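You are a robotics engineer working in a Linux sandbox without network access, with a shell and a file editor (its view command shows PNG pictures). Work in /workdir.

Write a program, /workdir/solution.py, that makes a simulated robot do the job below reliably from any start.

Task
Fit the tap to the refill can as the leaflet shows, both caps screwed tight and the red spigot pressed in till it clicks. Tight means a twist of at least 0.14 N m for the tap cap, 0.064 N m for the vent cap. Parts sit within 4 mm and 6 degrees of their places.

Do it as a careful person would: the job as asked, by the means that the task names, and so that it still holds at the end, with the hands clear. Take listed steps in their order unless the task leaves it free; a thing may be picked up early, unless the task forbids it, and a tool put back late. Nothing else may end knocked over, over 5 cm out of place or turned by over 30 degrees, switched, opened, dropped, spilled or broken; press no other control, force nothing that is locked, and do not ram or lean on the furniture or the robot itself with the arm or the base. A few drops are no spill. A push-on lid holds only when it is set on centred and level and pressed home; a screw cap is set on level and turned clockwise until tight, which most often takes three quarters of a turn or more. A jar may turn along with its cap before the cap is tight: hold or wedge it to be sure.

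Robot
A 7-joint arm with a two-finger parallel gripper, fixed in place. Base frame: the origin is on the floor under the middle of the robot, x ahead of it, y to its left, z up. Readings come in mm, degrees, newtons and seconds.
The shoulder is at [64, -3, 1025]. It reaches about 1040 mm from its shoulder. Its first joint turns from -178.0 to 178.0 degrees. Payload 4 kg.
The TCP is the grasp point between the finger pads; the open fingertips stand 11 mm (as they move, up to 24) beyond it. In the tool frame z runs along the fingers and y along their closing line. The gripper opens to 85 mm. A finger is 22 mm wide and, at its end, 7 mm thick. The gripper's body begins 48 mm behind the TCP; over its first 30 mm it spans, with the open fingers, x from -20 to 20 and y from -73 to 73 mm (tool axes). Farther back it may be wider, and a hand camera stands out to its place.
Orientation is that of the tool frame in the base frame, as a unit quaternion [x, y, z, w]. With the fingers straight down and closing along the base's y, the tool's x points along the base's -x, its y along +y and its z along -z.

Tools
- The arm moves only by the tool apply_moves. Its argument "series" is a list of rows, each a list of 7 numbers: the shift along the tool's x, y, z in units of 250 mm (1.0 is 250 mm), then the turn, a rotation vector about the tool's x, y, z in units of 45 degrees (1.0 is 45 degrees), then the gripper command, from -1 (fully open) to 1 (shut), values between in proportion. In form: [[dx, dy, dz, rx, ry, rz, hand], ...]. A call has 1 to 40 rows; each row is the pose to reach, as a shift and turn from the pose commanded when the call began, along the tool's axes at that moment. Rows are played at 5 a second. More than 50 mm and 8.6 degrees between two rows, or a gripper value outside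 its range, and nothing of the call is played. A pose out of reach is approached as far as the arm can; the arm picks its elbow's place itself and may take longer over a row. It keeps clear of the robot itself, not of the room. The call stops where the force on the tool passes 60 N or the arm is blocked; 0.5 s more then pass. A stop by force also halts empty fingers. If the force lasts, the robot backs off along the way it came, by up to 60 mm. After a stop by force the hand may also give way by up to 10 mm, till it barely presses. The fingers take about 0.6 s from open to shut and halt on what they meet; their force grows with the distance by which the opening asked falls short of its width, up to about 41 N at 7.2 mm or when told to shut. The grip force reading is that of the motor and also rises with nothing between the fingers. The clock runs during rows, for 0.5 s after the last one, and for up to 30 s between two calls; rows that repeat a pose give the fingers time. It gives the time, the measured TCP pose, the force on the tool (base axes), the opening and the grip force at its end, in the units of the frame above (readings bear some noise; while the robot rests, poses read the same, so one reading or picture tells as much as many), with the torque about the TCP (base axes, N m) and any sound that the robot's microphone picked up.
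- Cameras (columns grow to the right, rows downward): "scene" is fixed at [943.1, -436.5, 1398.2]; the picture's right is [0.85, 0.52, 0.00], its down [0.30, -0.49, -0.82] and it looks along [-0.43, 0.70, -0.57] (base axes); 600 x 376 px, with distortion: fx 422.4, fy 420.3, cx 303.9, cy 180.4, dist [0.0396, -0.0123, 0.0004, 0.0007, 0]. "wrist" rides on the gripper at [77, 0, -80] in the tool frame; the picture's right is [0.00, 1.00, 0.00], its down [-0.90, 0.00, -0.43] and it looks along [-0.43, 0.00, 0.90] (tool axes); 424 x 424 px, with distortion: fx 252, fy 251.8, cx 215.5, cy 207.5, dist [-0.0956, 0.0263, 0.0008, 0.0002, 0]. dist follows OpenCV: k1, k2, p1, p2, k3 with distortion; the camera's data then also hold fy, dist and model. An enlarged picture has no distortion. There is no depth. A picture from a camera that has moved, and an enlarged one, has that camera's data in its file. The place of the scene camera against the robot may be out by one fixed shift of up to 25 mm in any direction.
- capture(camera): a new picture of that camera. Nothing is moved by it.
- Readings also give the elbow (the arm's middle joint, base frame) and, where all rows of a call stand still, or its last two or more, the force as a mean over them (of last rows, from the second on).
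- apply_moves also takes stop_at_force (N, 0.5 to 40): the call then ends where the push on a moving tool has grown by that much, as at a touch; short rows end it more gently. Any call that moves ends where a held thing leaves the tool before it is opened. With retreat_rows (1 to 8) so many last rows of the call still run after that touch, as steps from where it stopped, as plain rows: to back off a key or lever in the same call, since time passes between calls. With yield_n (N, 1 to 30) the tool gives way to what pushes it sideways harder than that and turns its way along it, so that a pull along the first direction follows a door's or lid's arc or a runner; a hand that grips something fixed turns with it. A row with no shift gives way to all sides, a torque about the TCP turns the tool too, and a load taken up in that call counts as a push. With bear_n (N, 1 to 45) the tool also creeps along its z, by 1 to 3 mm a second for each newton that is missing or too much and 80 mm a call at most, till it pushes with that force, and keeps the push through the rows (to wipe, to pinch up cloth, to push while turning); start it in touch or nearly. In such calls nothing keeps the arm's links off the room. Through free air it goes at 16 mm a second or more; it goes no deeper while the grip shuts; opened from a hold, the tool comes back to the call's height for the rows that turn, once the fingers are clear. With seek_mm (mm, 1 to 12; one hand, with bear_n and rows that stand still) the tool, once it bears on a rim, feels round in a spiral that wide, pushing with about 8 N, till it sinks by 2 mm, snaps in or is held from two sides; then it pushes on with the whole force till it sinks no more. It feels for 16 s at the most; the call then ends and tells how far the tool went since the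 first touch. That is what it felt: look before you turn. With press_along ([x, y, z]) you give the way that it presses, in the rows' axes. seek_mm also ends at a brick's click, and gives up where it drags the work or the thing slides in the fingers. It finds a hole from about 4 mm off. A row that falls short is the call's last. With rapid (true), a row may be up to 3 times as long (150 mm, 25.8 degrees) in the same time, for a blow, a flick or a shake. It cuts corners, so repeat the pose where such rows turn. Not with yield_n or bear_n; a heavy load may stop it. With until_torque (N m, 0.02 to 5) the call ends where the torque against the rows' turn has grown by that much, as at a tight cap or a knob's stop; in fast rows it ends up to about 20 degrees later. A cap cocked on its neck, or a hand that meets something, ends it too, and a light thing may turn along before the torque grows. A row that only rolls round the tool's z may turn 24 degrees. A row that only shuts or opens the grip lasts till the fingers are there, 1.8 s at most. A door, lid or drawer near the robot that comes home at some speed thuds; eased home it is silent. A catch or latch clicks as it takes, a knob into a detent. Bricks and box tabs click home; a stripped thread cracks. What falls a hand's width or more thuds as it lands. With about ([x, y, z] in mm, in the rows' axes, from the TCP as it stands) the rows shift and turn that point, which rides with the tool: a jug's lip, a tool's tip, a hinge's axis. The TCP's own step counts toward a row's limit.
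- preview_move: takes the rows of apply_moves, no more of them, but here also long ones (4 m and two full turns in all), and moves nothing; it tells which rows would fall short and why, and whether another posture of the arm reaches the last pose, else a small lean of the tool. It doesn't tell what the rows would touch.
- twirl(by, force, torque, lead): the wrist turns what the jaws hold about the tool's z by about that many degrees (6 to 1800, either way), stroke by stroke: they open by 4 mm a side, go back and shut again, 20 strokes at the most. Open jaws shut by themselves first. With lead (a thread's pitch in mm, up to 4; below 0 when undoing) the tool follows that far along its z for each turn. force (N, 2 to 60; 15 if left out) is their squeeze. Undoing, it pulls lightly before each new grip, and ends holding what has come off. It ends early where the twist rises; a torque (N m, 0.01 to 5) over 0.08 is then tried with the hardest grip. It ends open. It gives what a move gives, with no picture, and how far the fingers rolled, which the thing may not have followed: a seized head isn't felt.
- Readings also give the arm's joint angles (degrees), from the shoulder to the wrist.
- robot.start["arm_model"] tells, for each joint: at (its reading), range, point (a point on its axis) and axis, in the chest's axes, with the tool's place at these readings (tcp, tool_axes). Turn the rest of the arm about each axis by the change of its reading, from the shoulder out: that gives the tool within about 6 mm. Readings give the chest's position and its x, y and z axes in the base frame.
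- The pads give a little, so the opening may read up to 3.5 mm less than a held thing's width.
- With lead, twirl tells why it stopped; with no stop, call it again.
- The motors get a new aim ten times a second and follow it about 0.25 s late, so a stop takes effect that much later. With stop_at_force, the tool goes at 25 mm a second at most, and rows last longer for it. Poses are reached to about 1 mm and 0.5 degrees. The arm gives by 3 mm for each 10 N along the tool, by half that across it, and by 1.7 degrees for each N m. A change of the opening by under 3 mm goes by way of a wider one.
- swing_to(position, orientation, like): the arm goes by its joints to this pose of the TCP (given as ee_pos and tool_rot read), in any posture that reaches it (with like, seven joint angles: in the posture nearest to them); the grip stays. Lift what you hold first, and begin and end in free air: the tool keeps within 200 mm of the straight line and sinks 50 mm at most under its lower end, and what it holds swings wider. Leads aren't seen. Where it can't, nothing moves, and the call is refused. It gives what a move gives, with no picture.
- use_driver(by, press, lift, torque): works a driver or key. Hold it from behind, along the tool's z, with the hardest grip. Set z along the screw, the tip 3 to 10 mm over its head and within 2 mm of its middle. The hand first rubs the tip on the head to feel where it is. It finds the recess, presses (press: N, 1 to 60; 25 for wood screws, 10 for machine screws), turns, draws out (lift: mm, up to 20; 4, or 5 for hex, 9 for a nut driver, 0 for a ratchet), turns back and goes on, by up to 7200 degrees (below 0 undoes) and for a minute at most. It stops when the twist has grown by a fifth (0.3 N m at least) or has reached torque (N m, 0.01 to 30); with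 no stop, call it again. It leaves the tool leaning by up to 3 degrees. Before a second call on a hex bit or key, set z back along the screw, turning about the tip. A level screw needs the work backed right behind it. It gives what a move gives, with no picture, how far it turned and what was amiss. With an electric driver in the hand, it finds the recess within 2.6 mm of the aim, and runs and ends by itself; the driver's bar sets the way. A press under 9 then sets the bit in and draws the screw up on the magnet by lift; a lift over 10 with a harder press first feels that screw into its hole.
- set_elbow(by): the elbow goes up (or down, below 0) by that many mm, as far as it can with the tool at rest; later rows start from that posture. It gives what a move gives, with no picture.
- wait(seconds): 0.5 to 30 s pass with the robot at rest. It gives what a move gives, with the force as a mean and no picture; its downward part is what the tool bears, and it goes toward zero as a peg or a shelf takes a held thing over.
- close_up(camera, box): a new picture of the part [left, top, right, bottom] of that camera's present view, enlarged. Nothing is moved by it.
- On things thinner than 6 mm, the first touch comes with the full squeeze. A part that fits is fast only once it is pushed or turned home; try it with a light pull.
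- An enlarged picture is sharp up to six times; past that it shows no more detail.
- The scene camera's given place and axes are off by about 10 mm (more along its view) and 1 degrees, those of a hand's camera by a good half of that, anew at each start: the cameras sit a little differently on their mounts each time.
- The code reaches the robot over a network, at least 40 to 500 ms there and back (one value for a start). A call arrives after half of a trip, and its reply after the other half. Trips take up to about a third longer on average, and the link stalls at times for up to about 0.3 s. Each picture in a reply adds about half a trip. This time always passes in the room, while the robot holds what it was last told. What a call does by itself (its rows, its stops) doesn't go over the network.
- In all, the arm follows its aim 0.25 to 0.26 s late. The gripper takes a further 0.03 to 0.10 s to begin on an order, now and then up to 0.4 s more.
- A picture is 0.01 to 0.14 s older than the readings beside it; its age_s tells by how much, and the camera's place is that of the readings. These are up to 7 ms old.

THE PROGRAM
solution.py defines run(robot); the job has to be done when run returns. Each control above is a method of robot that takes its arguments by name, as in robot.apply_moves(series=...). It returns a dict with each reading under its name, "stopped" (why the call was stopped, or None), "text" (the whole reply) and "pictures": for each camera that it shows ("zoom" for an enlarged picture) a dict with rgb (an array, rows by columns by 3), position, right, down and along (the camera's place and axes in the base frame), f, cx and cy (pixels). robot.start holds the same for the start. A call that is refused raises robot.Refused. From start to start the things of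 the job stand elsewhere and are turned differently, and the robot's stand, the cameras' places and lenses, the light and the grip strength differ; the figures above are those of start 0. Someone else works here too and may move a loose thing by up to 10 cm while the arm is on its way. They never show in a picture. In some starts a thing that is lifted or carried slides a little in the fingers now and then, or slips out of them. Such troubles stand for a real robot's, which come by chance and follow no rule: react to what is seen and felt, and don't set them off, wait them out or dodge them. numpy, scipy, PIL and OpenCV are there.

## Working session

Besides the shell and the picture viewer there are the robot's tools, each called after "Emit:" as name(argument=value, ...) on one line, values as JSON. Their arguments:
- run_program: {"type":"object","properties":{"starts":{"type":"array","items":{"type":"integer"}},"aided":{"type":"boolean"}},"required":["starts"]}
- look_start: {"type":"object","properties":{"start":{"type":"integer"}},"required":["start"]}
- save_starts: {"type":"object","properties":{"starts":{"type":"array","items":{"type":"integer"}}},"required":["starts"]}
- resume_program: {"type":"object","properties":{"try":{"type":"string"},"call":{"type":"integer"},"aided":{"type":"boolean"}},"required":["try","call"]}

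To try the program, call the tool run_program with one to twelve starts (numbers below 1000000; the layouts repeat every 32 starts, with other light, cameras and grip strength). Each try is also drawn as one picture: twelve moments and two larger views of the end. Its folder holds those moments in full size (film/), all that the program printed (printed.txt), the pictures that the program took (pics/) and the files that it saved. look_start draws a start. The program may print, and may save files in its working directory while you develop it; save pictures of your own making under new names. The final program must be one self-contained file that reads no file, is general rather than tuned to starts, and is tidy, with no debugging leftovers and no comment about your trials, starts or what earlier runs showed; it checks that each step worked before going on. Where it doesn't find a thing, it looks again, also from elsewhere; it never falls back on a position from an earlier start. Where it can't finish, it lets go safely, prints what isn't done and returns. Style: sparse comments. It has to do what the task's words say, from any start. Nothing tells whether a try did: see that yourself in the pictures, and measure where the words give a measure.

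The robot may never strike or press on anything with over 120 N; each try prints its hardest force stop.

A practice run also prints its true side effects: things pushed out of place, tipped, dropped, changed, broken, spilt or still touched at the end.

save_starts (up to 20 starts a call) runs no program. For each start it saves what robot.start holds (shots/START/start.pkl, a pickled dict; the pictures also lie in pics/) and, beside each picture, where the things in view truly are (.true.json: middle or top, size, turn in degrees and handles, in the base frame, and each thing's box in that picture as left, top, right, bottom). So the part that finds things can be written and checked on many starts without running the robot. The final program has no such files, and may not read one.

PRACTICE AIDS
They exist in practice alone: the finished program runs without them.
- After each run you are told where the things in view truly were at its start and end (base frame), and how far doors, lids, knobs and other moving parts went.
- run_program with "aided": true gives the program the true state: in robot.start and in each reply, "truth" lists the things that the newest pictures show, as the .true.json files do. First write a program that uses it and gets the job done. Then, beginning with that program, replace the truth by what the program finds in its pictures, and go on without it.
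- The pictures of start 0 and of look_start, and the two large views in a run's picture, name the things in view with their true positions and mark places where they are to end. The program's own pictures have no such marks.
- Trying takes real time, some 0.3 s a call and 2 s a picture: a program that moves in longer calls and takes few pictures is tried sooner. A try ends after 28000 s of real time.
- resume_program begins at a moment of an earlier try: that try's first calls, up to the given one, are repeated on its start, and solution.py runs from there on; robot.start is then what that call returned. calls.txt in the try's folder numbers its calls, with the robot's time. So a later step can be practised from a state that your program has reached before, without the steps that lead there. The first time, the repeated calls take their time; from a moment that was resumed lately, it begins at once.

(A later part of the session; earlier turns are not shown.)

```bash
cd /workdir; ls; wc -l src/*; free -m
```

```text
__pycache__
base.py
build.sh
cal.py
dims.py
e1.py
e10.py
e11.py
e12.py
e13.py
e14.py
e15.py
e16.py
e17.py
e18.py
e2.py
e3.py
e4.py
e5.py
e6.py
e7.py
e8.py
e9.py
e_common.py
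ed.py
good_018.py
lm.py
mont.py
off.py
pics
runs
shots
sm.py
solution.py
src
src_017
src_024
src_026
src_031
start0
t1.py
t10.py
t11.py
t12.py
t13.py
t14.py
t15.py
t16.py
t18.py
t19.py
t2.py
t20.py
t21.py
t22.py
t23.py
t24.py
t25.py
t26.py
t27.py
t28.py
t29.py
t3.py
t30.py
t31.py
t4.py
t5.py
t6.py
t7.py
t8.py
t9.py
v
vm.py
   43 src/05_dev.py
  379 src/10_vision.py
   75 src/15_hand.py
  111 src/20_models.py
  228 src/30_arm.py
  102 src/40_eyes.py
  284 src/50_find.py
  461 src/60_job.py
  301 src/70_fit.py
   22 src/90_run.py
 2006 total
               total        used        free      shared  buff/cache   available
Mem:            3987         417        3533          13         291        3569
Swap:              0           0           0
```

```bash
cd /workdir; cat src/05_dev.py src/10_vision.py src/15_hand.py src/20_models.py src/30_arm.py
```

```text
import pickle as _pickle, sys as _sys, time as _time, numpy as _np
_np.set_printoptions(precision=2,suppress=True,linewidth=220)
_LOG=[]; _OUT=open('notes.txt','w'); _T=[0.0]; _TR=open('trace.txt','w')
def note(*a):
    print(f'[{_T[0]:.0f}]',*a,file=_OUT,flush=True)
def trace(arm):
    r=arm.reply; _T[0]=r['time']
    extra={k:v for k,v in r.items() if not k.startswith('stopped') and k not in('time','ee_pos','tool_rot','ft_force','ft_torque','gripper_width','gripper_force','joint angles','stopped','text','pictures','elbow','chest position','chest axes','truth','arm_model',"joints allow a turn about the tool's z of",'mean force','stops so far')}
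    who=[];f=_sys._getframe(2)
    while f and len(who)<3: who.append(f.f_code.co_name);f=f.f_back
    print(r['time'],'<'.join(who),'p',r['ee_pos'],'yaw %.1f lean %.1f'%(heading(-arm.pose.R[:,0]),180-arm.pose.tilt),'F',r.get('mean force',r['ft_force']),'T',r['ft_torque'],'w',r['gripper_width'],r['gripper_force'],'q',[round(q) for q in r['joint angles']],(r['stopped'] or '')[:70],extra or '',file=_TR,flush=True)
    if who[0]=='travel': extra=''
    if r['stopped'] and 'as much as was asked' not in r['stopped'] or extra: note('!!',who[1:],(r['stopped'] or '')[:90],str(extra or '')[:200])
def keep(name,view):
    _LOG.append([name,view,[],_T[0]])
def mark(views,model,pose):
    for l in _LOG[-12:]:
        if any(l[1] is v for v in views): l[2].append((model,pose))
def dump():
    out=[]
    for name,v,marks,t in _LOG:
        dots=[v.project(p(m.edges(p,v,5,True)[0])) for m,p in marks]
        out.append(dict(name=name,t=t,rgb=v.rgb,f=v.f,centre=v.centre,pose=(v.pose.p,v.pose.R),given=(v.given.p,v.given.R),blind=_np.packbits(v.blind),dots=dots,marks=[(getattr(m,'name','can' if m is CAN else 'flange'),p.p,p.R) for m,p in marks]))
    _pickle.dump(out,open('views.pkl','wb'))
class Counted:
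    def __init__(s,robot): s._r=robot; s.n=0; s.start=robot.start; s.Refused=robot.Refused
    def __getattr__(s,k):
        def f(**a):
            s.n+=1; return getattr(s._r,k)(**a)
        return f
def save(job,name):
    class P(_pickle.Pickler):
        def persistent_id(s,o):
            if o is job.robot: return 'robot'
            for k in ('CAN','STRAINER','RING','CAP','SPIGOT','VENT','BOARD','LEAFLET','FLANGE','HEAD'):
                if o is globals()[k]: return k
            if isinstance(o,type) and o.__name__ in ('Job','Bench','Arm','Eyes','Room','Pose','Model','Solid','View','Plan','Part','Hold','Cap'): return o.__name__
    with open(name+'.pkl','wb') as f: P(f).dump(job)
    note('SAVED',name,'call',job.robot.n)
def load(robot,path):
    class U(_pickle.Unpickler):
        def persistent_load(s,k): return robot if k=='robot' else globals()[k]
    return U(open(path,'rb')).load()
"""Fits the tap to the refill can: strainer, sealing ring, tap cap, spigot, vent cap."""
import collections
import functools
import itertools

import cv2
import numpy as np
from scipy.ndimage import maximum_filter1d
from scipy.optimize import least_squares
from scipy.spatial import ConvexHull, cKDTree
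from scipy.spatial.transform import Rotation as Rot

X, Y, Z = np.eye(3)


class Trouble(Exception):
    """A step that cannot be finished."""


# ---------------------------------------------------------------- geometry

def unit(v):
    return v / np.linalg.norm(v)


def turn(axis, degrees):
    return Rot.from_rotvec(unit(axis) * degrees, degrees=True).as_matrix()


def angle(a, b):
    return np.degrees(np.arctan2(np.linalg.norm(np.cross(a, b)), a @ b))


def heading(v):
    return np.degrees(np.arctan2(v[1], v[0]))


def wrap(degrees, period=360):
    return (degrees + period / 2) % period - period / 2


def shortest_turn(a, b):
    axis = np.cross(a, b)
    if np.linalg.norm(axis) < 1e-8:
        axis = np.cross(a, X if abs(a[0]) < 0.9 else Y)
    return turn(axis, angle(a, b))


class Pose:
    def __init__(self, p=(0, 0, 0), R=np.eye(3)):
        self.p, self.R = np.array(p, float), np.array(R, float)

    def __call__(self, points):
        return np.asarray(points, float) @ self.R.T + self.p

    def __matmul__(self, other):
        return Pose(self(other.p), self.R @ other.R)

    def local(self, points):
        return (np.asarray(points, float) - self.p) @ self.R

    def inv(self):
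        return Pose(-self.p @ self.R, self.R.T)

    def shifted(self, by):
        return Pose(self.p + by, self.R)

    def turned(self, R, about=None):
        about = self.p if about is None else about
        return Pose(about + R @ (self.p - about), R @ self.R)

    @property
    def axis(self):
        return self.R[:, 2]

    @property
    def tilt(self):
        return angle(self.axis, Z)

    @property
    def yaw(self):
        return heading(shortest_turn(self.axis, Z) @ self.R[:, 0])


def turn_between(a, b):
    return np.degrees(np.arccos(np.clip((np.trace(a.R @ b.R.T) - 1) / 2, -1, 1)))


def between(a, b, step, swing=7.0):
    """Poses from a to b, at most that many mm and degrees apart."""
    shift, twist = b.p - a.p, Rot.from_matrix(b.R @ a.R.T).as_rotvec(degrees=True)
    n = int(max(1, np.ceil(np.linalg.norm(shift) / step), np.ceil(np.linalg.norm(twist) / swing)))
    return [Pose(a.p + shift * t, Rot.from_rotvec(twist * t, degrees=True).as_matrix() @ a.R)
            for t in np.arange(1, n + 1) / n]


def spun(pose, yaws=range(0, 360, 15)):
    return [pose @ Pose(R=turn(Z, yaw)) for yaw in yaws]


def circle(r, z, x=0.0, n=48):
    a = np.arange(n) * 2 * np.pi / n
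    return np.c_[x + r * np.cos(a), r * np.sin(a), np.full(n, float(z))]


def lathe(*profile, x=0.0):
    return np.vstack([circle(r, z, x) for r, z in profile])


def rounded(corners, r):
    ball = np.vstack([circle(np.cos(e), np.sin(e), n=16) for e in np.radians(np.arange(-90, 91, 22.5))])
    return (np.array(corners, float)[:, None] + r * ball).reshape(-1, 3)


def box(xs, ys, zs):
    return np.array(list(itertools.product(xs, ys, zs)), float)


class Solid:
    """A convex body."""
    SIDES = np.vstack([circle(1, 0, n=16), circle(0.5 ** 0.5, 0.5 ** 0.5, n=8), circle(0.5 ** 0.5, -0.5 ** 0.5, n=8), Z, -Z])

    def __init__(self, points):
        hull = ConvexHull(points)
        self.points = points[hull.vertices]
        self.planes = np.unique(hull.equations.round(5), axis=0)
        self.extent = (self.points @ self.SIDES.T).max(0)

    def gap(self, points):
        return (points @ self.SIDES.T - self.extent).max(-1)

    def entry(self, eye, points):
        """How far before each point the ray from the eye enters the body; nan where it misses."""
        rays = points - eye
        length = np.linalg.norm(rays, axis=1)
        slope = (rays / length[:, None]) @ self.planes[:, :3].T
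        slope[np.abs(slope) < 1e-9] = 1e-9
        t = -(self.planes[:, :3] @ eye + self.planes[:, 3]) / slope
        enter = np.where(slope < 0, t, -np.inf).max(1)
        leave = np.where(slope > 0, t, np.inf).min(1)
        return np.where((enter < leave - 0.3) & (leave > 0), length - enter, np.nan)


class Model:
    """A thing made of convex bodies, with the rims that show as edges on it."""

    def __init__(self, colour, bodies, rims=(), hole=None):
        self.colour, self.hole = colour, hole
        self.solids = [Solid(np.array(b, float)) for b in bodies]
        self.rims = list(rims)
        self.points = np.vstack([s.points for s in self.solids])
        self.radius = np.ptp(self.points, axis=0).max() / 2
        self.span = np.linalg.norm(self.points, axis=1).max()
        self.middle = Z * (self.points[:, 2].min() + self.points[:, 2].max()) / 2

    def outlines(self, pose, view):
        for solid in self.solids:
            uv = view.project(pose(solid.points))
            order = cv2.convexHull(uv.astype(np.float32), returnPoints=False)[:, 0]
            yield solid.points[order], uv[order]

    def mask(self, pose, view):
        mask = np.zeros(view.rgb.shape[:2], np.uint8)
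        patches = [(uv, 1) for _, uv in self.outlines(pose, view)]
        if self.hole is not None:
            patches.append((view.project(pose(self.hole)), 0))
        for uv, value in patches:
            cv2.fillConvexPoly(mask, np.round(np.clip(uv, -9000, 9000) * 8).astype(np.int32), value, shift=3)
        return mask > 0

    def edges(self, pose, view, spacing, rims):
        """Visible edge samples: model points, outward picture normals, and whether on the silhouette."""
        loops = list(self.outlines(pose, view))
        if rims:
            loops += [(rim, view.project(pose(rim))) for rim in self.rims]
        points, normals, owner = [], [], []
        for k, (loop, uv) in enumerate(loops):
            step = np.roll(uv, -1, 0) - uv
            length = np.linalg.norm(step, axis=1) + 1e-9
            run = np.r_[0, np.cumsum(length)]
            at = np.arange(0, run[-1], max(spacing, run[-1] / 150))
            i = np.searchsorted(run, at, "right") - 1
            t = ((at - run[i]) / length[i])[:, None]
            points.append(loop[i] * (1 - t) + loop[(i + 1) % len(loop)] * t)
            normals.append(step[i] @ [[0, -1], [1, 0]] / length[i, None])
            owner.append(np.full(len(i), k))
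        points, normals, owner = np.vstack(points), np.vstack(normals), np.concatenate(owner)
        eye = pose.local(view.pose.p)
        hidden, outer = np.zeros(len(points), bool), owner < len(self.solids)
        for k, solid in enumerate(self.solids):
            depth = np.where(owner == k, np.nan, solid.entry(eye, points))
            hidden |= depth > 0.6
            outer &= np.isnan(depth)
        keep = ~hidden if rims else outer
        return points[keep], normals[keep], outer[keep]


# ---------------------------------------------------------------- pictures

def ramp(value, low, high):
    return np.clip((value - low) / (high - low), 0, 1)


class View:
    """A pinhole picture with its camera's pose; blind marks pixels that tell nothing."""

    def __init__(self, picture):
        self.rgb, self.f = picture["rgb"], picture["f"]
        self.centre = np.array([picture["cx"], picture["cy"]]) - 0.5
        axes = np.array([picture["right"], picture["down"], picture["along"]]).T
        self.pose = self.given = Pose(picture["position"], Rot.from_matrix(axes).as_matrix())
        self.smooth = cv2.GaussianBlur(self.rgb.astype(np.float32), (0, 0), 0.9)
        self.blind = np.zeros(self.rgb.shape[:2], bool)
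        self.shades = {}

    def project(self, points):
        v = self.pose.local(points)
        return self.f * v[..., :2] / np.maximum(v[..., 2:], 1.0) + self.centre

    def rays(self, uv):
        uv = np.asarray(uv, float)
        return np.concatenate([(uv - self.centre) / self.f, np.ones_like(uv[..., :1])], -1)

    def scale(self, point):
        """Pixels for each mm at that point."""
        return self.f / max(self.pose.local(point)[2], 20.0)

    def sample(self, image, uv, outside=0.0):
        uv = np.asarray(uv, np.float32)
        return cv2.remap(image, uv[..., 0], uv[..., 1], cv2.INTER_LINEAR,
                         borderMode=cv2.BORDER_CONSTANT, borderValue=(outside,) * 3)

    def sees(self, uv):
        return self.sample(self.blind.astype(np.float32), uv, 1.0) < 0.01

    def shade(self, colour):
        """How much each pixel looks like that colour, 0 to 1."""
        if colour not in self.shades:
            r, g, b = np.moveaxis(self.smooth + 4, 2, 0)
            grey = ramp(b / r, 0.66, 0.80) * ramp(r / b, 0.66, 0.8) * ramp(r / g, 0.75, 0.88)
            self.shades[colour] = {
                "blue": lambda: ramp(b / r, 1.2, 1.7) * ramp(b / g, 1.15, 1.4),
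                "red": lambda: ramp(r / np.maximum(g, b), 1.8, 2.5),
                "yellow": lambda: ramp(b / g, 0.52, 0.40) * ramp(g / r, 0.55, 0.66) * ramp(g / r, 1.1, 0.98),
                "green": lambda: ramp(g / r, 1.3, 1.7) * ramp(g / b, 1.1, 1.3),
                "wood": lambda: ramp(b / r, 0.76, 0.68) * ramp(g / r, 0.92, 0.86) * ramp(g / r, 0.5, 0.58),
                "mat": lambda: ramp(g / r, 1.1, 1.25) * ramp(g / b, 1.05, 1.15),
                "white": lambda: grey * ramp(g, 25, 50),
                "black": lambda: (ramp(b / r, 0.45, 0.65) * (1 - self.shade("blue"))
                                  * ramp(np.maximum(r, b) / np.median(r[~self.blind]), 0.85, 0.6)),
            }[colour]().astype(np.float32)
        return self.shades[colour]


def match(model, pose, view, reach, by_colour):
    """Finds, for each edge sample, how far along its normal the picture shows that edge."""
    scale = view.scale(pose(model.middle))
    points, normals, outer = model.edges(pose, view, 14 if by_colour else 7, not by_colour)
    if not len(points):
        return None
    uv = view.project(pose(points))
    half = max(reach * scale, 2.5)
    n = int(min(np.ceil(half), 14))
    offsets = np.arange(-n - 1, n + 2) * half / n
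    lines = uv[:, None] + normals[:, None] * offsets[:, None]
    seen = view.sees(lines).all(1)
    if by_colour:
        odds = view.sample(view.shade(model.colour), lines) - 0.5
        gain = np.cumsum(odds, 1) - odds / 2
        value = gain[:, 1:-1] - 0.08 * np.abs(np.arange(-n, n + 1))
        best = value.argmax(1)
        strength = np.where(best == 2 * n, 0.15, np.where(best == 0, 0.4, 1.0))
        shift = offsets[1:-1][best]
    else:
        along = normals[:, None] @ [[0, 1], [-1, 0]]
        colours = sum(view.sample(view.smooth, lines + along * k) for k in (-2, 0, 2)) / 3
        slope = np.linalg.norm(np.gradient(np.sqrt(colours + 8), axis=1), axis=2) * n / half
        inner = slope[:, 1:-1]
        peak = (inner >= slope[:, :-2]) & (inner >= slope[:, 2:])
        best = (np.sqrt(inner) * peak * np.exp(-(offsets[1:-1] / half) ** 2)).argmax(1)
        rows = np.arange(len(best))
        a, b, c = (slope[rows, best + k] for k in range(3))
        shift = offsets[1:-1][best] + np.clip((a - c) / (2 * np.minimum(a - 2 * b + c, -1e-6)), -1, 1) * half / n
        strength = ramp(b, 0.04, 0.25) * peak[rows, best]
    return dict(view=view, points=points[seen], normals=normals[seen], outer=outer[seen], scale=scale,
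                target=(uv + normals * shift[:, None])[seen], miss=shift[seen] / scale, strength=strength[seen])


ANY, UPRIGHT, SLIDE = np.eye(6), np.eye(6)[[0, 1, 2, 5]], np.eye(6)[:3]
COARSE = [(r, True) for r in (12, 12, 12, 8, 8, 6, 6, 4, 4, 3)]
FINE = [(r, False) for r in (2.5, 2, 1.5, 1, 1, 0.7, 0.7)]


def fit(model, pose, views, stages, free=ANY, anchor=0):
    """Moves the pose, along the free rows of shift and turn, till its edges lie on the pictures' edges.

    The anchor holds it back, with the weight of so many edge samples.
    """
    moved = np.zeros(len(free))
    for reach, by_colour in stages:
        found = [m for m in (match(model, pose, v, reach, by_colour) for v in views) if m and len(m["miss"])]
        if not found:
            break
        middle, slopes = pose(model.middle), []
        for m in found:
            view, world = m["view"], pose(m["points"])
            v = view.pose.local(world)
< truncated lines 351-542 >
..."""
        pose = Pose(point - R @ self.middle, R)
        return pose.shifted(Z * (point[2] - pose(self.points)[:, 2].min()))

    def lying_tilt(self):
        return min(range(76, 91), key=lambda tilt: self.resting(turn(Y, tilt), 0 * Z)(self.middle)[2])

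    def ways_to_lay(self, hold):
        """The turns, upright or lying, in which a table under the part leaves room for the hand."""
        across = np.cross(Z, hold.axis) if 20 < hold.lean < 160 else hold.R[:, 1] * [1, 1, 0]
        return [R for R in (turn(across, tilt) for tilt in both_ways((0, self.lying_tilt)))
                if ((self.resting(R, 0 * Z) @ hold)(hand_points(hold.width))[:, 2] - margins(hold.width)).min() > -0.5]


class Cap(Part):
    """A screw cap: set on, it stands `thread` over its seat; it is tight from a twist of `tight`."""
    PITCH = 5.0

    def __init__(self, *arguments, thread, tight, **options):
        super().__init__(*arguments, **options)
        self.thread, self.tight = thread, tight


VENT_X, CAN_TOP, NECK_TOP, VENT_TOP = 95.0, 145.0, 167.0, 161.0

# The can's origin is under its big neck, x runs to its handle, and the label faces -y.
CAN = Model("yellow",
            [rounded(box((-29.8, 109.6), (-42.6, 42.6), (16, CAN_TOP - 15)), 15.1),
             lathe((23.6, CAN_TOP), (23.6, NECK_TOP)),
             lathe((8.4, CAN_TOP), (8.4, VENT_TOP), x=VENT_X),
             rounded([(125, 0, 41.5), (151, 0, 41.5), (160.4, 0, 51), (160.4, 0, 116), (151, 0, 125.7), (125, 0, 125.7)], 8.7)],
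            [circle(23.6, NECK_TOP), circle(19.4, NECK_TOP), circle(8.4, VENT_TOP, VENT_X), circle(4.7, VENT_TOP, VENT_X)])
NECKS = CAN.solids[1:3]

FLANGE = Model("white", [lathe((23.4, 36.2), (23.4, 37.7)), lathe((16.6, 37.7), (16.6, 41))],
               [circle(23.4, 37.7), circle(16.6, 41), circle(13.7, 41)], hole=circle(13.7, 41))
STRAINER = Part("strainer", "white", [lathe((13.5, 0), (17.5, 4), (18, 36.2)), *(s.points for s in FLANGE.solids)],
                FLANGE.rims, (0, 0, 131.5), 46, 15, [Grip(1, 37, 33, SLIGHT + STEEP), Grip(0, 12, 6, UPTURNED)],
                squeeze=5, crown=FLANGE)
RING = Part("sealing ring", "black", [lathe((23.2, 0), (23.2, 4))], [circle(17.4, 4)],
            (0, 0, 169.3), 12, 16,
            [Grip(0, 3.5, -1.5, SLIGHT), Grip(0, 3.5, 0.7, (0, 4), cost=2), Grip(0, None, 0.6, (10, 18, 26, 36, 45, 54), cost=4)],
            squeeze=5, ends=False, hole=circle(17.4, 4))
CAP = Cap("tap cap", "blue",
          [lathe((27.9, 0), (28.6, 1.3), (28.6, 22.2), (28.3, 24.3)), lathe((13.4, 24), (13.4, 50)),
           lathe((6.3, 12.5), (5.4, 34.3)) @ turn(X, 90).T + 37.4 * Z],
          [circle(8.8, 50), circle(13.4, 50)], (0, 0, 152.8), 20, 2.5, [Grip(0, 15, 5, SLIGHT + STEEP + UPTURNED)],
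          period=360, leeway=3, ends=False, thread=10.5, tight=0.14)
HEAD = Model("red", [lathe((12.4, 23.3), (12.4, 26)), rounded(box((-15.3, 15.3), (-1.4, 1.4), (28.6, 39.8)), 2.2)])
SPIGOT = Part("spigot", "red", [lathe((6.7, 0), (8.3, 2.8), (8.3, 23.3)), *(s.points for s in HEAD.solids)], [],
              (0, 0, CAP.seat.p[2] + 26.5), 18, 5,
              [Grip(2, 36, 27.5, SLIGHT, (90, 270)), Grip(0, 11, 9, (90, 103, 116, 129), cost=3),
               *(Grip(2, 35, 26, SLIGHT + STEEP, (off, 180 + off), 3 + abs(off) / 8) for off in both_ways((0, 10, 20, 30)))],
              squeeze=45, period=180, crown=HEAD)
VENT = Cap("vent cap", "white", [lathe((12.5, 0), (12.5, 15.4), (11, 17))], [], (VENT_X, 0, 147.3), 16, 2.5,
           [Grip(0, 11, 3, SLIGHT + STEEP), Grip(0, 4.5, 0, UPTURNED)], thread=6, tight=0.064)
PARTS = (STRAINER, RING, CAP, SPIGOT, VENT)

BOARD_TOP, HOLDER = 10.0, np.array([45.0, 6.0, 0])
BOARD = Model("wood", [box((-85, 85), (-100, 100), (0, BOARD_TOP)), lathe((21, 10), (21, 24)) + [-42, -60, 0],
                       lathe((14, 10), (14, 36)) + HOLDER])

# The leaflet's x runs along its foot and y up its slope; the wedge takes in its stand.
LEAFLET_WIDTH = 420
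LEAFLET = Model("white", [[(side * (LEAFLET_WIDTH / 2 + 3), y, z) for side in (1, -1)
                           for y, z in ((-2, 2), (312, 2), (312, -25), (98, -172))]])


# ---------------------------------------------------------------- the arm

class Room:
    """What the hand has to keep clear of."""

    def __init__(self):
        self.table = None
        self.things = {}
        self.clutter = None

    def gap(self, points, without=(), table=True):
        """The least distance of each set of points (the last two axes) from the room."""
        flat = points.reshape(-1, 3)
        gap = np.full(len(flat), 100.0)
        if table and self.table is not None:
            gap = np.minimum(gap, flat[:, 2] - self.table)
        for model, pose in self.things.items():
            if model not in without:
                near = np.flatnonzero(np.linalg.norm(flat - pose.p, axis=1) < model.span + 45)
                local = pose.local(flat[near])
                for solid in model.solids:
                    if len(near) and solid not in without:
                        gap[near] = np.minimum(gap[near], solid.gap(local))
        if self.clutter is not None:
            gap = np.minimum(gap, self.clutter.query(flat, distance_upper_bound=45)[0] - 4)
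        return gap.reshape(points.shape[:-1]).min(-1)


class Arm:
    """Moves the tool through absolute poses, with the elbow kept up."""

    def __init__(self, robot, room):
        self.robot, self.room = robot, room
        start, model = robot.start, robot.start["arm_model"]
        points = np.array(model["point"])
        self.shoulder = np.array(start["chest position"]) + [points[0, 0], points[0, 1], points[1, 2]]
        self.upper, self.fore, self.hand = (np.linalg.norm(a - b) for a, b in (
            (points[3], points[1]), (points[5], points[3]), (model["tcp"], points[5])))
        self.stretch = self.upper + self.fore - 13
        self.command = -1.0
        self.load = None
        self.heard = ""
        self.read(start)
        self.aim = self.pose

    def read(self, reply):
        self.reply = reply
        self.pose = Pose(reply["ee_pos"], Rot.from_quat(reply["tool_rot"]).as_matrix())
        self.width = reply["gripper_width"]
        self.joints = np.array(reply["joint angles"])
        self.force = np.array(reply.get("mean force", reply["ft_force"]))
        self.torque = np.array(reply["ft_torque"])
        self.stopped = reply.get("stopped")
        self.heard += str(reply.get("heard", ""))
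        trace(self)  # DEV

    def forearm(self, w):
        """The forearm's axes, z along it and x below it, with the elbow up and the wrist that far from the shoulder."""
        d = np.linalg.norm(w)
        pitch = np.arcsin(w[2] / d) - np.arccos(np.clip((self.fore ** 2 + d ** 2 - self.upper ** 2) / (2 * self.fore * d), -1, 1))
        side = unit(np.array([-w[1], w[0], 0]))
        along = np.array([side[1] * np.cos(pitch), -side[0] * np.cos(pitch), np.sin(pitch)])
        return np.array([np.cross(side, along), side, along]).T

    def hinge(self, p, z):
        """The sixth joint's axis."""
        return unit(np.cross(self.forearm(p - self.hand * z - self.shoulder)[:, 2], z) + 1e-9)

    def roll(self, pose):
        """The last joint's angle at that pose."""
        hinge, y = self.hinge(pose.p, pose.axis), -pose.R[:, 1]
        return np.degrees(np.arctan2(np.cross(y, hinge) @ pose.axis, hinge @ y))

    def rolled(self, p, z, roll):
        y = -turn(-z, roll) @ self.hinge(p, z)
        return Pose(p, np.array([np.cross(y, z), y, z]).T)

    def reaches(self, pose, roll_limit=160, least_bend=15, slack=0):
        w = pose.p - self.hand * pose.axis - self.shoulder
        if not 330 < np.linalg.norm(w) < self.stretch + slack:
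            return False
        z = pose.axis @ self.forearm(w)
        return least_bend < angle(z, Z) < 112 and abs(heading(z)) < 115 and abs(self.roll(pose)) < roll_limit

    def strain(self, pose):
        """A cost for poses near the arm's limits or far from its present roll."""
        reach, roll = np.linalg.norm(pose.p - self.hand * pose.axis - self.shoulder), self.roll(pose)
        return max(0, reach + 18 - self.stretch) / 6 + max(0, abs(roll) - 135) / 15 + abs(roll - self.joints[6]) / 200

    @property
    def hold(self):
        """The tool's pose on the held part."""
        pose = self.load[1].inv()
        return Hold(pose.p, pose.R, self.width)

    @property
    def carried(self):
        """The held part's pose."""
        return self.pose @ self.load[1]

    def points(self):
        points = hand_points(round(max(self.width, 42.5 * (1 - self.command))))
        if self.load:
            part, held = self.load
            points = np.vstack([points, held(part.points[::8])])
        return points

    def play(self, poses, about=None, **options):
        """Plays poses as rows; tells whether they ran to their end."""
        for first in range(0, len(poses), 40):
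            chunk = poses[first:first + 40]
            steps = [self.aim.inv() @ pose for pose in chunk]
            rows = [[*(s.p / 250), *(Rot.from_matrix(s.R).as_rotvec(degrees=True) / 45), self.command] for s in steps]
            self.read(self.robot.apply_moves(series=np.array(rows).tolist(), **options))
            if self.stopped or "bear_n" in options or np.linalg.norm(self.pose.p - chunk[-1].p) > 14:
                self.aim = self.pose
                return not self.stopped and "bear_n" in options
            self.aim = chunk[-1]
        return True

    def line(self, goal, step=30.0, swing=7.0, **options):
        return self.play(between(self.aim, goal, step, swing), **options)

    def settle(self, goal):
        """Goes to a pose nearby and takes out what the arm falls short of it."""
        for _ in range(4):
            self.line(goal, step=15, swing=4)
            miss, twist = self.pose.p - goal.p, Rot.from_matrix(self.pose.R @ goal.R.T).as_rotvec(degrees=True)
            askew = np.linalg.norm(twist) > 0.9
            if self.stopped or np.linalg.norm(miss) < 0.7 and not askew:
                break
            self.aim = Pose(goal.p + 0.6 * miss, Rot.from_rotvec(0.7 * twist * askew, degrees=True).as_matrix() @ goal.R)

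    def preset(self, width):
        """Sets the opening that the fingers take during the next move."""
        self.command = float(np.clip(1 - width / 42.5, -1, 1))

    def grip(self, width):
        self.preset(width)
        self.play([self.aim] * 3)

    def holds(self):
        return self.reply["gripper_force"] > 3 and self.width > 2.5

    def rest(self, seconds=0.5):
        self.read(self.robot.wait(seconds=seconds))

    def across(self, first, last, step=40, swing=8):
        """Poses that swing the wrist round the shoulder, and bend and roll it evenly."""
        def state(pose, roll):
            w = pose.p - self.hand * pose.axis - self.shoulder
            z = pose.axis @ self.forearm(w)
            return np.r_[np.hypot(w[0], w[1]), heading(w), w[2], heading(z), angle(z, Z), roll + wrap(self.roll(pose) - roll)]

        def pose_of(s):
            w = turn(Z, s[1]) @ [s[0], 0, s[2]]
            z = self.forearm(w) @ turn(Z, s[3]) @ turn(Y, s[4]) @ Z
            return self.rolled(self.shoulder + w + self.hand * z, z, s[5])

        a, b, n = state(first, self.joints[6]), state(last, 0), 1
        while n < 200:
            poses = [pose_of(a + (b - a) * k / n) for k in range(1, n + 1)]
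            stride = max(max(np.linalg.norm(q.p - p.p) / step, turn_between(p, q) / swing)
                         for p, q in itertools.pairwise([first] + poses))
            if stride < 1:
                break
            n = int(n * stride) + 1
        return poses

    def route(self, goal, level):
        """Poses up to that height of the TCP, across and down to the goal."""
        def raised(pose):
            w = pose.p - self.hand * pose.axis - self.shoulder
            z = min(w[2] + max(level - pose.p[2], 0), max(w[2], 500))
            inward = min(1, np.sqrt((self.stretch + 3) ** 2 - z ** 2) / np.hypot(w[0], w[1]))
            return pose.shifted(np.r_[w[:2] * inward, z] - w)

        first, last = raised(self.aim), raised(goal)
        return between(self.aim, first, 38) + self.across(first, last) + between(last, goal, 38)

    def wanted(self, poses, goal, most):
        """The gap to keep at each pose on the way to the goal: near either end no more than there is."""
        points = self.points()
        return np.minimum(most, np.min([self.room.gap(end(points)) - 2 + np.linalg.norm([q.p - end.p for q in poses], axis=1) / 4
                                        for end in (self.aim, goal)], axis=0))

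    def low_route(self, goal, via):
        """Poses that take the held part past a point to the goal, each as low as is clear; or None."""
        def over(pose, point):
            return pose.shifted((point - pose(held.p)) * [1, 1, 0])

        held, points = self.load[1], self.points()
        start, turned = self.aim(held.p), over(goal, via)
        swing = [self.aim] + self.across(self.aim, turned.shifted(Z * (start - turned(held.p))[2]), 20, 6)
        poses = [over(pose, point) for pose, point in zip(swing, np.linspace(start, via, len(swing)))]
        poses = [Pose([*q.p[:2], self.aim.p[2]], q.R) for q in poses] + between(turned, goal, 20)
        levels = np.arange(self.room.table + 20, self.room.table + 380, 12)
        heights = []
        for pose, want in zip(poses, self.wanted(poses, goal, 18)):
            blocked = self.room.gap(pose(points) + (levels - pose.p[2])[:, None, None] * Z) < want
            heights.append(levels[blocked].max(initial=levels[0]) + 12)
        heights = maximum_filter1d(heights, 3)
        heights[len(swing):] = np.maximum.accumulate(heights[len(swing):])
        poses = [self.aim] + [Pose([*q.p[:2], z], q.R) for q, z in zip(poses, heights)] + [goal]
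        poses = [pose for a, b in itertools.pairwise(poses) for pose in between(a, b, 24)]
        return poses if heights.max() < levels[-1] and all(self.reaches(q, 175, 10, 10) for q in poses[::2]) else None

    def follow(self, poses):
        done = self.play(poses + poses[-1:] * 2)
        if done and abs(self.joints[2]) > 42:
            self.read(self.robot.set_elbow(by=250))
            self.aim = self.pose
        return done

    def travel(self, goal):
        """Goes to the goal at the lowest level that is clear."""
        points, best = self.points(), None
        for level in min(self.aim.p[2], goal.p[2]) + np.arange(0, 400, 45):
            poses = self.route(goal, level)
            spare = (self.room.gap(np.array([q(points) for q in poses])) - self.wanted(poses, goal, 28)).min()
            if best is None or spare > best[0] + 1:
                best = spare, poses
            if spare >= 0:
                break
        note("travel", len(best[1]), round(best[0], 1), goal.p, round(self.roll(goal)))  # DEV
        return self.follow(best[1])
```

```bash
cd /workdir; sed -n 300,380p src/10_vision.py; cat src/15_hand.py; sed -n 1,42p src/20_models.py
```

```text
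    for reach, by_colour in stages:
        found = [m for m in (match(model, pose, v, reach, by_colour) for v in views) if m and len(m["miss"])]
        if not found:
            break
        middle, slopes = pose(model.middle), []
        for m in found:
            view, world = m["view"], pose(m["points"])
            v = view.pose.local(world)
            pull = np.c_[m["normals"], -(m["normals"] * v[:, :2]).sum(1) / v[:, 2]] * view.f / v[:, 2:]
            pull = pull @ view.pose.R.T / m["scale"]
            slopes.append(np.c_[pull, np.cross(world - middle, pull) / model.radius] @ free.T)
        J = np.vstack(slopes)
        miss, strength = (np.concatenate([m[k] for m in found]) for k in ("miss", "strength"))
        step = np.zeros(len(free))
        for width in (1.0, 0.5, 0.25):
            weight = strength / (1 + ((miss - J @ step) / (width * reach)) ** 2)
            step = np.linalg.solve(J.T @ (J * weight[:, None]) + (0.15 + anchor) * np.eye(len(free)),
                                   J.T @ (weight * miss) - anchor * moved)
        moved += step
        step = step @ free
        pose = pose.turned(Rot.from_rotvec(step[3:] / model.radius).as_matrix(), middle).shifted(step[:3])
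    return pose


def support(model, pose, views, inner=False):
    """The share of the model's silhouette, or of all its edges, that the pictures bear out, 0 to 1."""
    hits = []
    for view in views:
        m = match(model, pose, view, 1.2, False)
        if m:
            near = np.abs(m["miss"]) < max(0.45, 1.0 / m["scale"])
            hits.append((near * ramp(m["strength"], 0, 0.4))[m["outer"] | inner])
    hits = np.concatenate(hits) if hits else []
    return float(np.mean(hits)) if len(hits) >= 10 else 0.0


def calibrate(views):
    """From features seen in several pictures: the hand camera's place against its given one, and their points."""
    sift = cv2.SIFT_create(contrastThreshold=0.02, enable_precise_upscale=True)
    features = [sift.detectAndCompute(cv2.cvtColor(v.rgb, cv2.COLOR_RGB2GRAY), (~v.blind).astype(np.uint8))
                for v in views]
    pairs = []
    for i, j in itertools.combinations(range(len(views)), 2):
        (ka, da), (kb, db) = features[i], features[j]
        if len(ka) > 1 and len(kb) > 1:
            pairs += [(i, j, *views[i].rays(ka[m.queryIdx].pt), *views[j].rays(kb[m.trainIdx].pt))
                      for m, second in cv2.BFMatcher().knnMatch(da, db, k=2) if m.distance < 0.7 * second.distance]
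    if len(pairs) < 200:
        return None, None
    pairs = np.array(pairs)
    i, j, a, b = pairs[:, 0].astype(int), pairs[:, 1].astype(int), pairs[:, 2:5], pairs[:, 5:]
    axes, eyes = np.array([v.given.R for v in views]), np.array([v.given.p for v in views])
    f = np.array([v.f for v in views])

    def mount(x):
        return Pose(x[:3], Rot.from_rotvec(x[3:] / 1000).as_matrix())

    def sights(x):
        R, eye = axes @ mount(x).R, eyes + axes @ x[:3]
        return R, eye[i], eye[j] - eye[i], np.einsum("nij,nj->ni", R[i], a), np.einsum("nij,nj->ni", R[j], b)

    def misfit(x):
        R, _, base, ra, rb = sights(x)
        la = np.einsum("nji,nj->ni", R[i], np.cross(base, rb))[:, :2] / f[i, None]
        lb = np.einsum("nji,nj->ni", R[j], np.cross(base, ra))[:, :2] / f[j, None]
        return (ra * np.cross(base, rb)).sum(1) / np.sqrt((la ** 2 + lb ** 2).sum(1) + 1e-9)

    x = np.zeros(6)
    for width in (3, 1, 0.3):
        result = least_squares(misfit, x, loss="cauchy", f_scale=width)
        x = result.x
    good = np.abs(misfit(x)) < 1
    note("CAL", len(good), good.sum(), x.round(2), (np.sqrt(np.diag(np.linalg.inv(result.jac.T @ result.jac))) * misfit(x)[good].std()).round(2))  # DEV
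    if good.sum() < 150:
        return None, None
    _, eye, base, ra, rb = sights(x)
    across = np.cross(ra, rb)
    depth = (np.cross(base, rb) * across).sum(1) / ((across ** 2).sum(1) + 1e-9)
    good &= (depth > 0) & (np.linalg.norm(across, axis=1) > 0.15)
    return mount(x), (eye + ra * depth[:, None])[good]


# ---------------------------------------------------------------- the hand, in the tool frame

SPARE = 14  # the fingers open by this much more than a part is wide


def tip(width):
    """How far the fingertips stand beyond the TCP at that opening."""
    return np.sqrt(57.15 ** 2 - (width / 2 - 5.85) ** 2) - 32.85


def finger_bodies(width):
    """Each finger's pad and the links behind it."""
    end, half, out = tip(width), width / 2, 62 + width / 8
    for side in ([1, 1, 1], [1, -1, 1]):
        yield np.vstack([box((-11, 11), (half, half + 7.5), [end]), box((-11, 11), (half, half + 14), [end - 38])]) * side
        yield np.vstack([box((-19, 19), (half, half + 22), [end - 38]), box((-20, 20), (0, out), (-48, -80))]) * side


@functools.cache
def hand_points(width):
    """Points over the surface of the fingers, the camera and the wrist."""
    def grid(xs, ys, zs, step):
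        return box(*(np.linspace(a, b, int(np.ceil((b - a) / step)) + 1) for a, b in (xs, ys, zs)))

    end, half, out = tip(width), width / 2, 62 + width / 8
    finger = np.vstack([box((-11, 0, 11), (half, half + 7.5), [end]),
                        box((-11, 11), (half + 1, half + 10), [end - 12]),
                        box((-11, 11), (half + 1, half + 14), [end - 25]),
                        box((-19, 0, 19), (half + 2, half + 22), [end - 40]),
                        box((-16, 0, 16), [(half + 22 + out) / 2], [(end - 40 - 48) / 2]),
                        box((-20, 0, 20), (12, 30, 48, out), [-48]), box((-20, 0, 20), [out], (-64, -80))])
    return np.vstack([finger, finger * [1, -1, 1],
                      grid((60, 98), (-16, 16), (-98, -62), 19), grid((-58, -38), (-16, 16), (-115, -75), 21),
                      grid((50, 78), (-52, 52), (-160, -128), 35), circle(38, -80, n=10),
                      *(circle(47, z, n=10) for z in (-120, -170, -220, -270)), circle(60, -320, n=10)])


@functools.cache
def margins(width):
    """The room that each of the hand's points wants: none at the fingertips, more farther back."""
    return np.clip((tip(width) - hand_points(width)[:, 2] - 5) / 5, 0, 12)


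class Hold(Pose):
    """The tool's pose in a part's frame, with the width between the pads."""

    def __init__(self, p, R, width):
        super().__init__(p, R)
        self.width = round(width)

    @property
    def lean(self):
        return 180 - self.tilt


def grasp(pinch, lowest, width, spin, lean):
    """Pads on the z axis at height `pinch`, reaching down to `lowest`; they close along `spin` and lean about it."""
    y = turn(Z, spin) @ X
    z = turn(y, lean) @ -Z
    room = (pinch - lowest - 11 * abs(np.sin(np.radians(lean)))) / np.cos(np.radians(min(abs(lean), 60)))
    bite = np.clip(room, min(pinch - lowest, 6 if 60 < abs(lean) < 120 else 4), 12)
    return Hold(pinch * Z - (tip(width) - bite) * z, np.array([np.cross(y, z), y, z]).T, width)


def nip(lowest, width, spin, lean):
    """A leaning hold of a flat thing by the pads' lower corners, which reach down to `lowest`."""
    R = grasp(0, 0, width, spin, lean).R
    return Hold((lowest + 1.5 * abs(R[2, 0])) * Z - R @ [-9.5 * np.sign(R[2, 0]), 0, tip(width)], R, width)


def flipped(hold):
    """The same hold with the camera on the other side."""
    return Hold(hold.p, hold.R @ turn(Z, 180), hold.width)


# ---------------------------------------------------------------- the things, in mm, each standing on its origin

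def both_ways(leans):
    return [side * lean for lean in leans for side in ((1, -1) if lean % 180 else (1,))]


SLIGHT, STEEP, UPTURNED = (0, 7, 14, 21, 28, 36), (45, 54, 63, 72, 81, 90), (99, 108, 117, 126, 135, 144, 162, 180)
Grip = collections.namedtuple("Grip", "body pinch lowest leans spins cost", defaults=(range(0, 360, 15), 0))


class Part(Model):
    """A part to be fitted, with its place on the can and the ways to grip it.

    It is lined up `lift` over where it is set, and counts as set within `slack` of that. `period` is the
    turn after which it looks the same (0: any), `crown` what shows of it once fitted, `leeway` how far
    the pads keep from the bodies that they don't grip, and `ends` whether it can be pinched end to end.
    """

    def __init__(self, name, colour, bodies, rims, seat, lift, slack, grips, squeeze=8, period=0, leeway=1,
                 ends=True, hole=None, crown=None):
        super().__init__(colour, bodies, rims, hole)
        self.name, self.seat, self.grips, self.crown = name, Pose(seat), grips, crown or self
        self.squeeze, self.period, self.leeway, self.ends = squeeze, period, leeway, ends
        self.lift, self.slack, self.height = lift, slack, self.points[:, 2].max()

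    def hold(self, grip, spin, lean):
        """That grip's hold, or None where a finger would meet another body of the part."""
        body = self.solids[grip.body]
        width = np.ptp(body.points @ turn(Z, spin) @ X)
        hold = grasp(grip.pinch, grip.lowest, width, spin, lean) if grip.pinch else nip(grip.lowest, width, spin, lean)
        pads = hold(box(np.linspace(-11, 11, 5), (-width / 2, width / 2), tip(width) - np.arange(0, 45, 5)))
        return hold if all(s is body or s.gap(pads).min() > self.leeway for s in self.solids) else None

    def holds(self):
        every = [(self.hold(grip, spin, lean), grip.cost)
                 for grip in self.grips for lean in both_ways(grip.leans) for spin in grip.spins]
        for z, y in itertools.product(circle(1, 0, n=24), (Z, -Z) if self.ends else ()):
            every.append((Hold(self.middle - (tip(self.height) - 4) * z, np.array([np.cross(y, z), y, z]).T, self.height), 6))
        return {hold: cost for hold, cost in every if hold}
```

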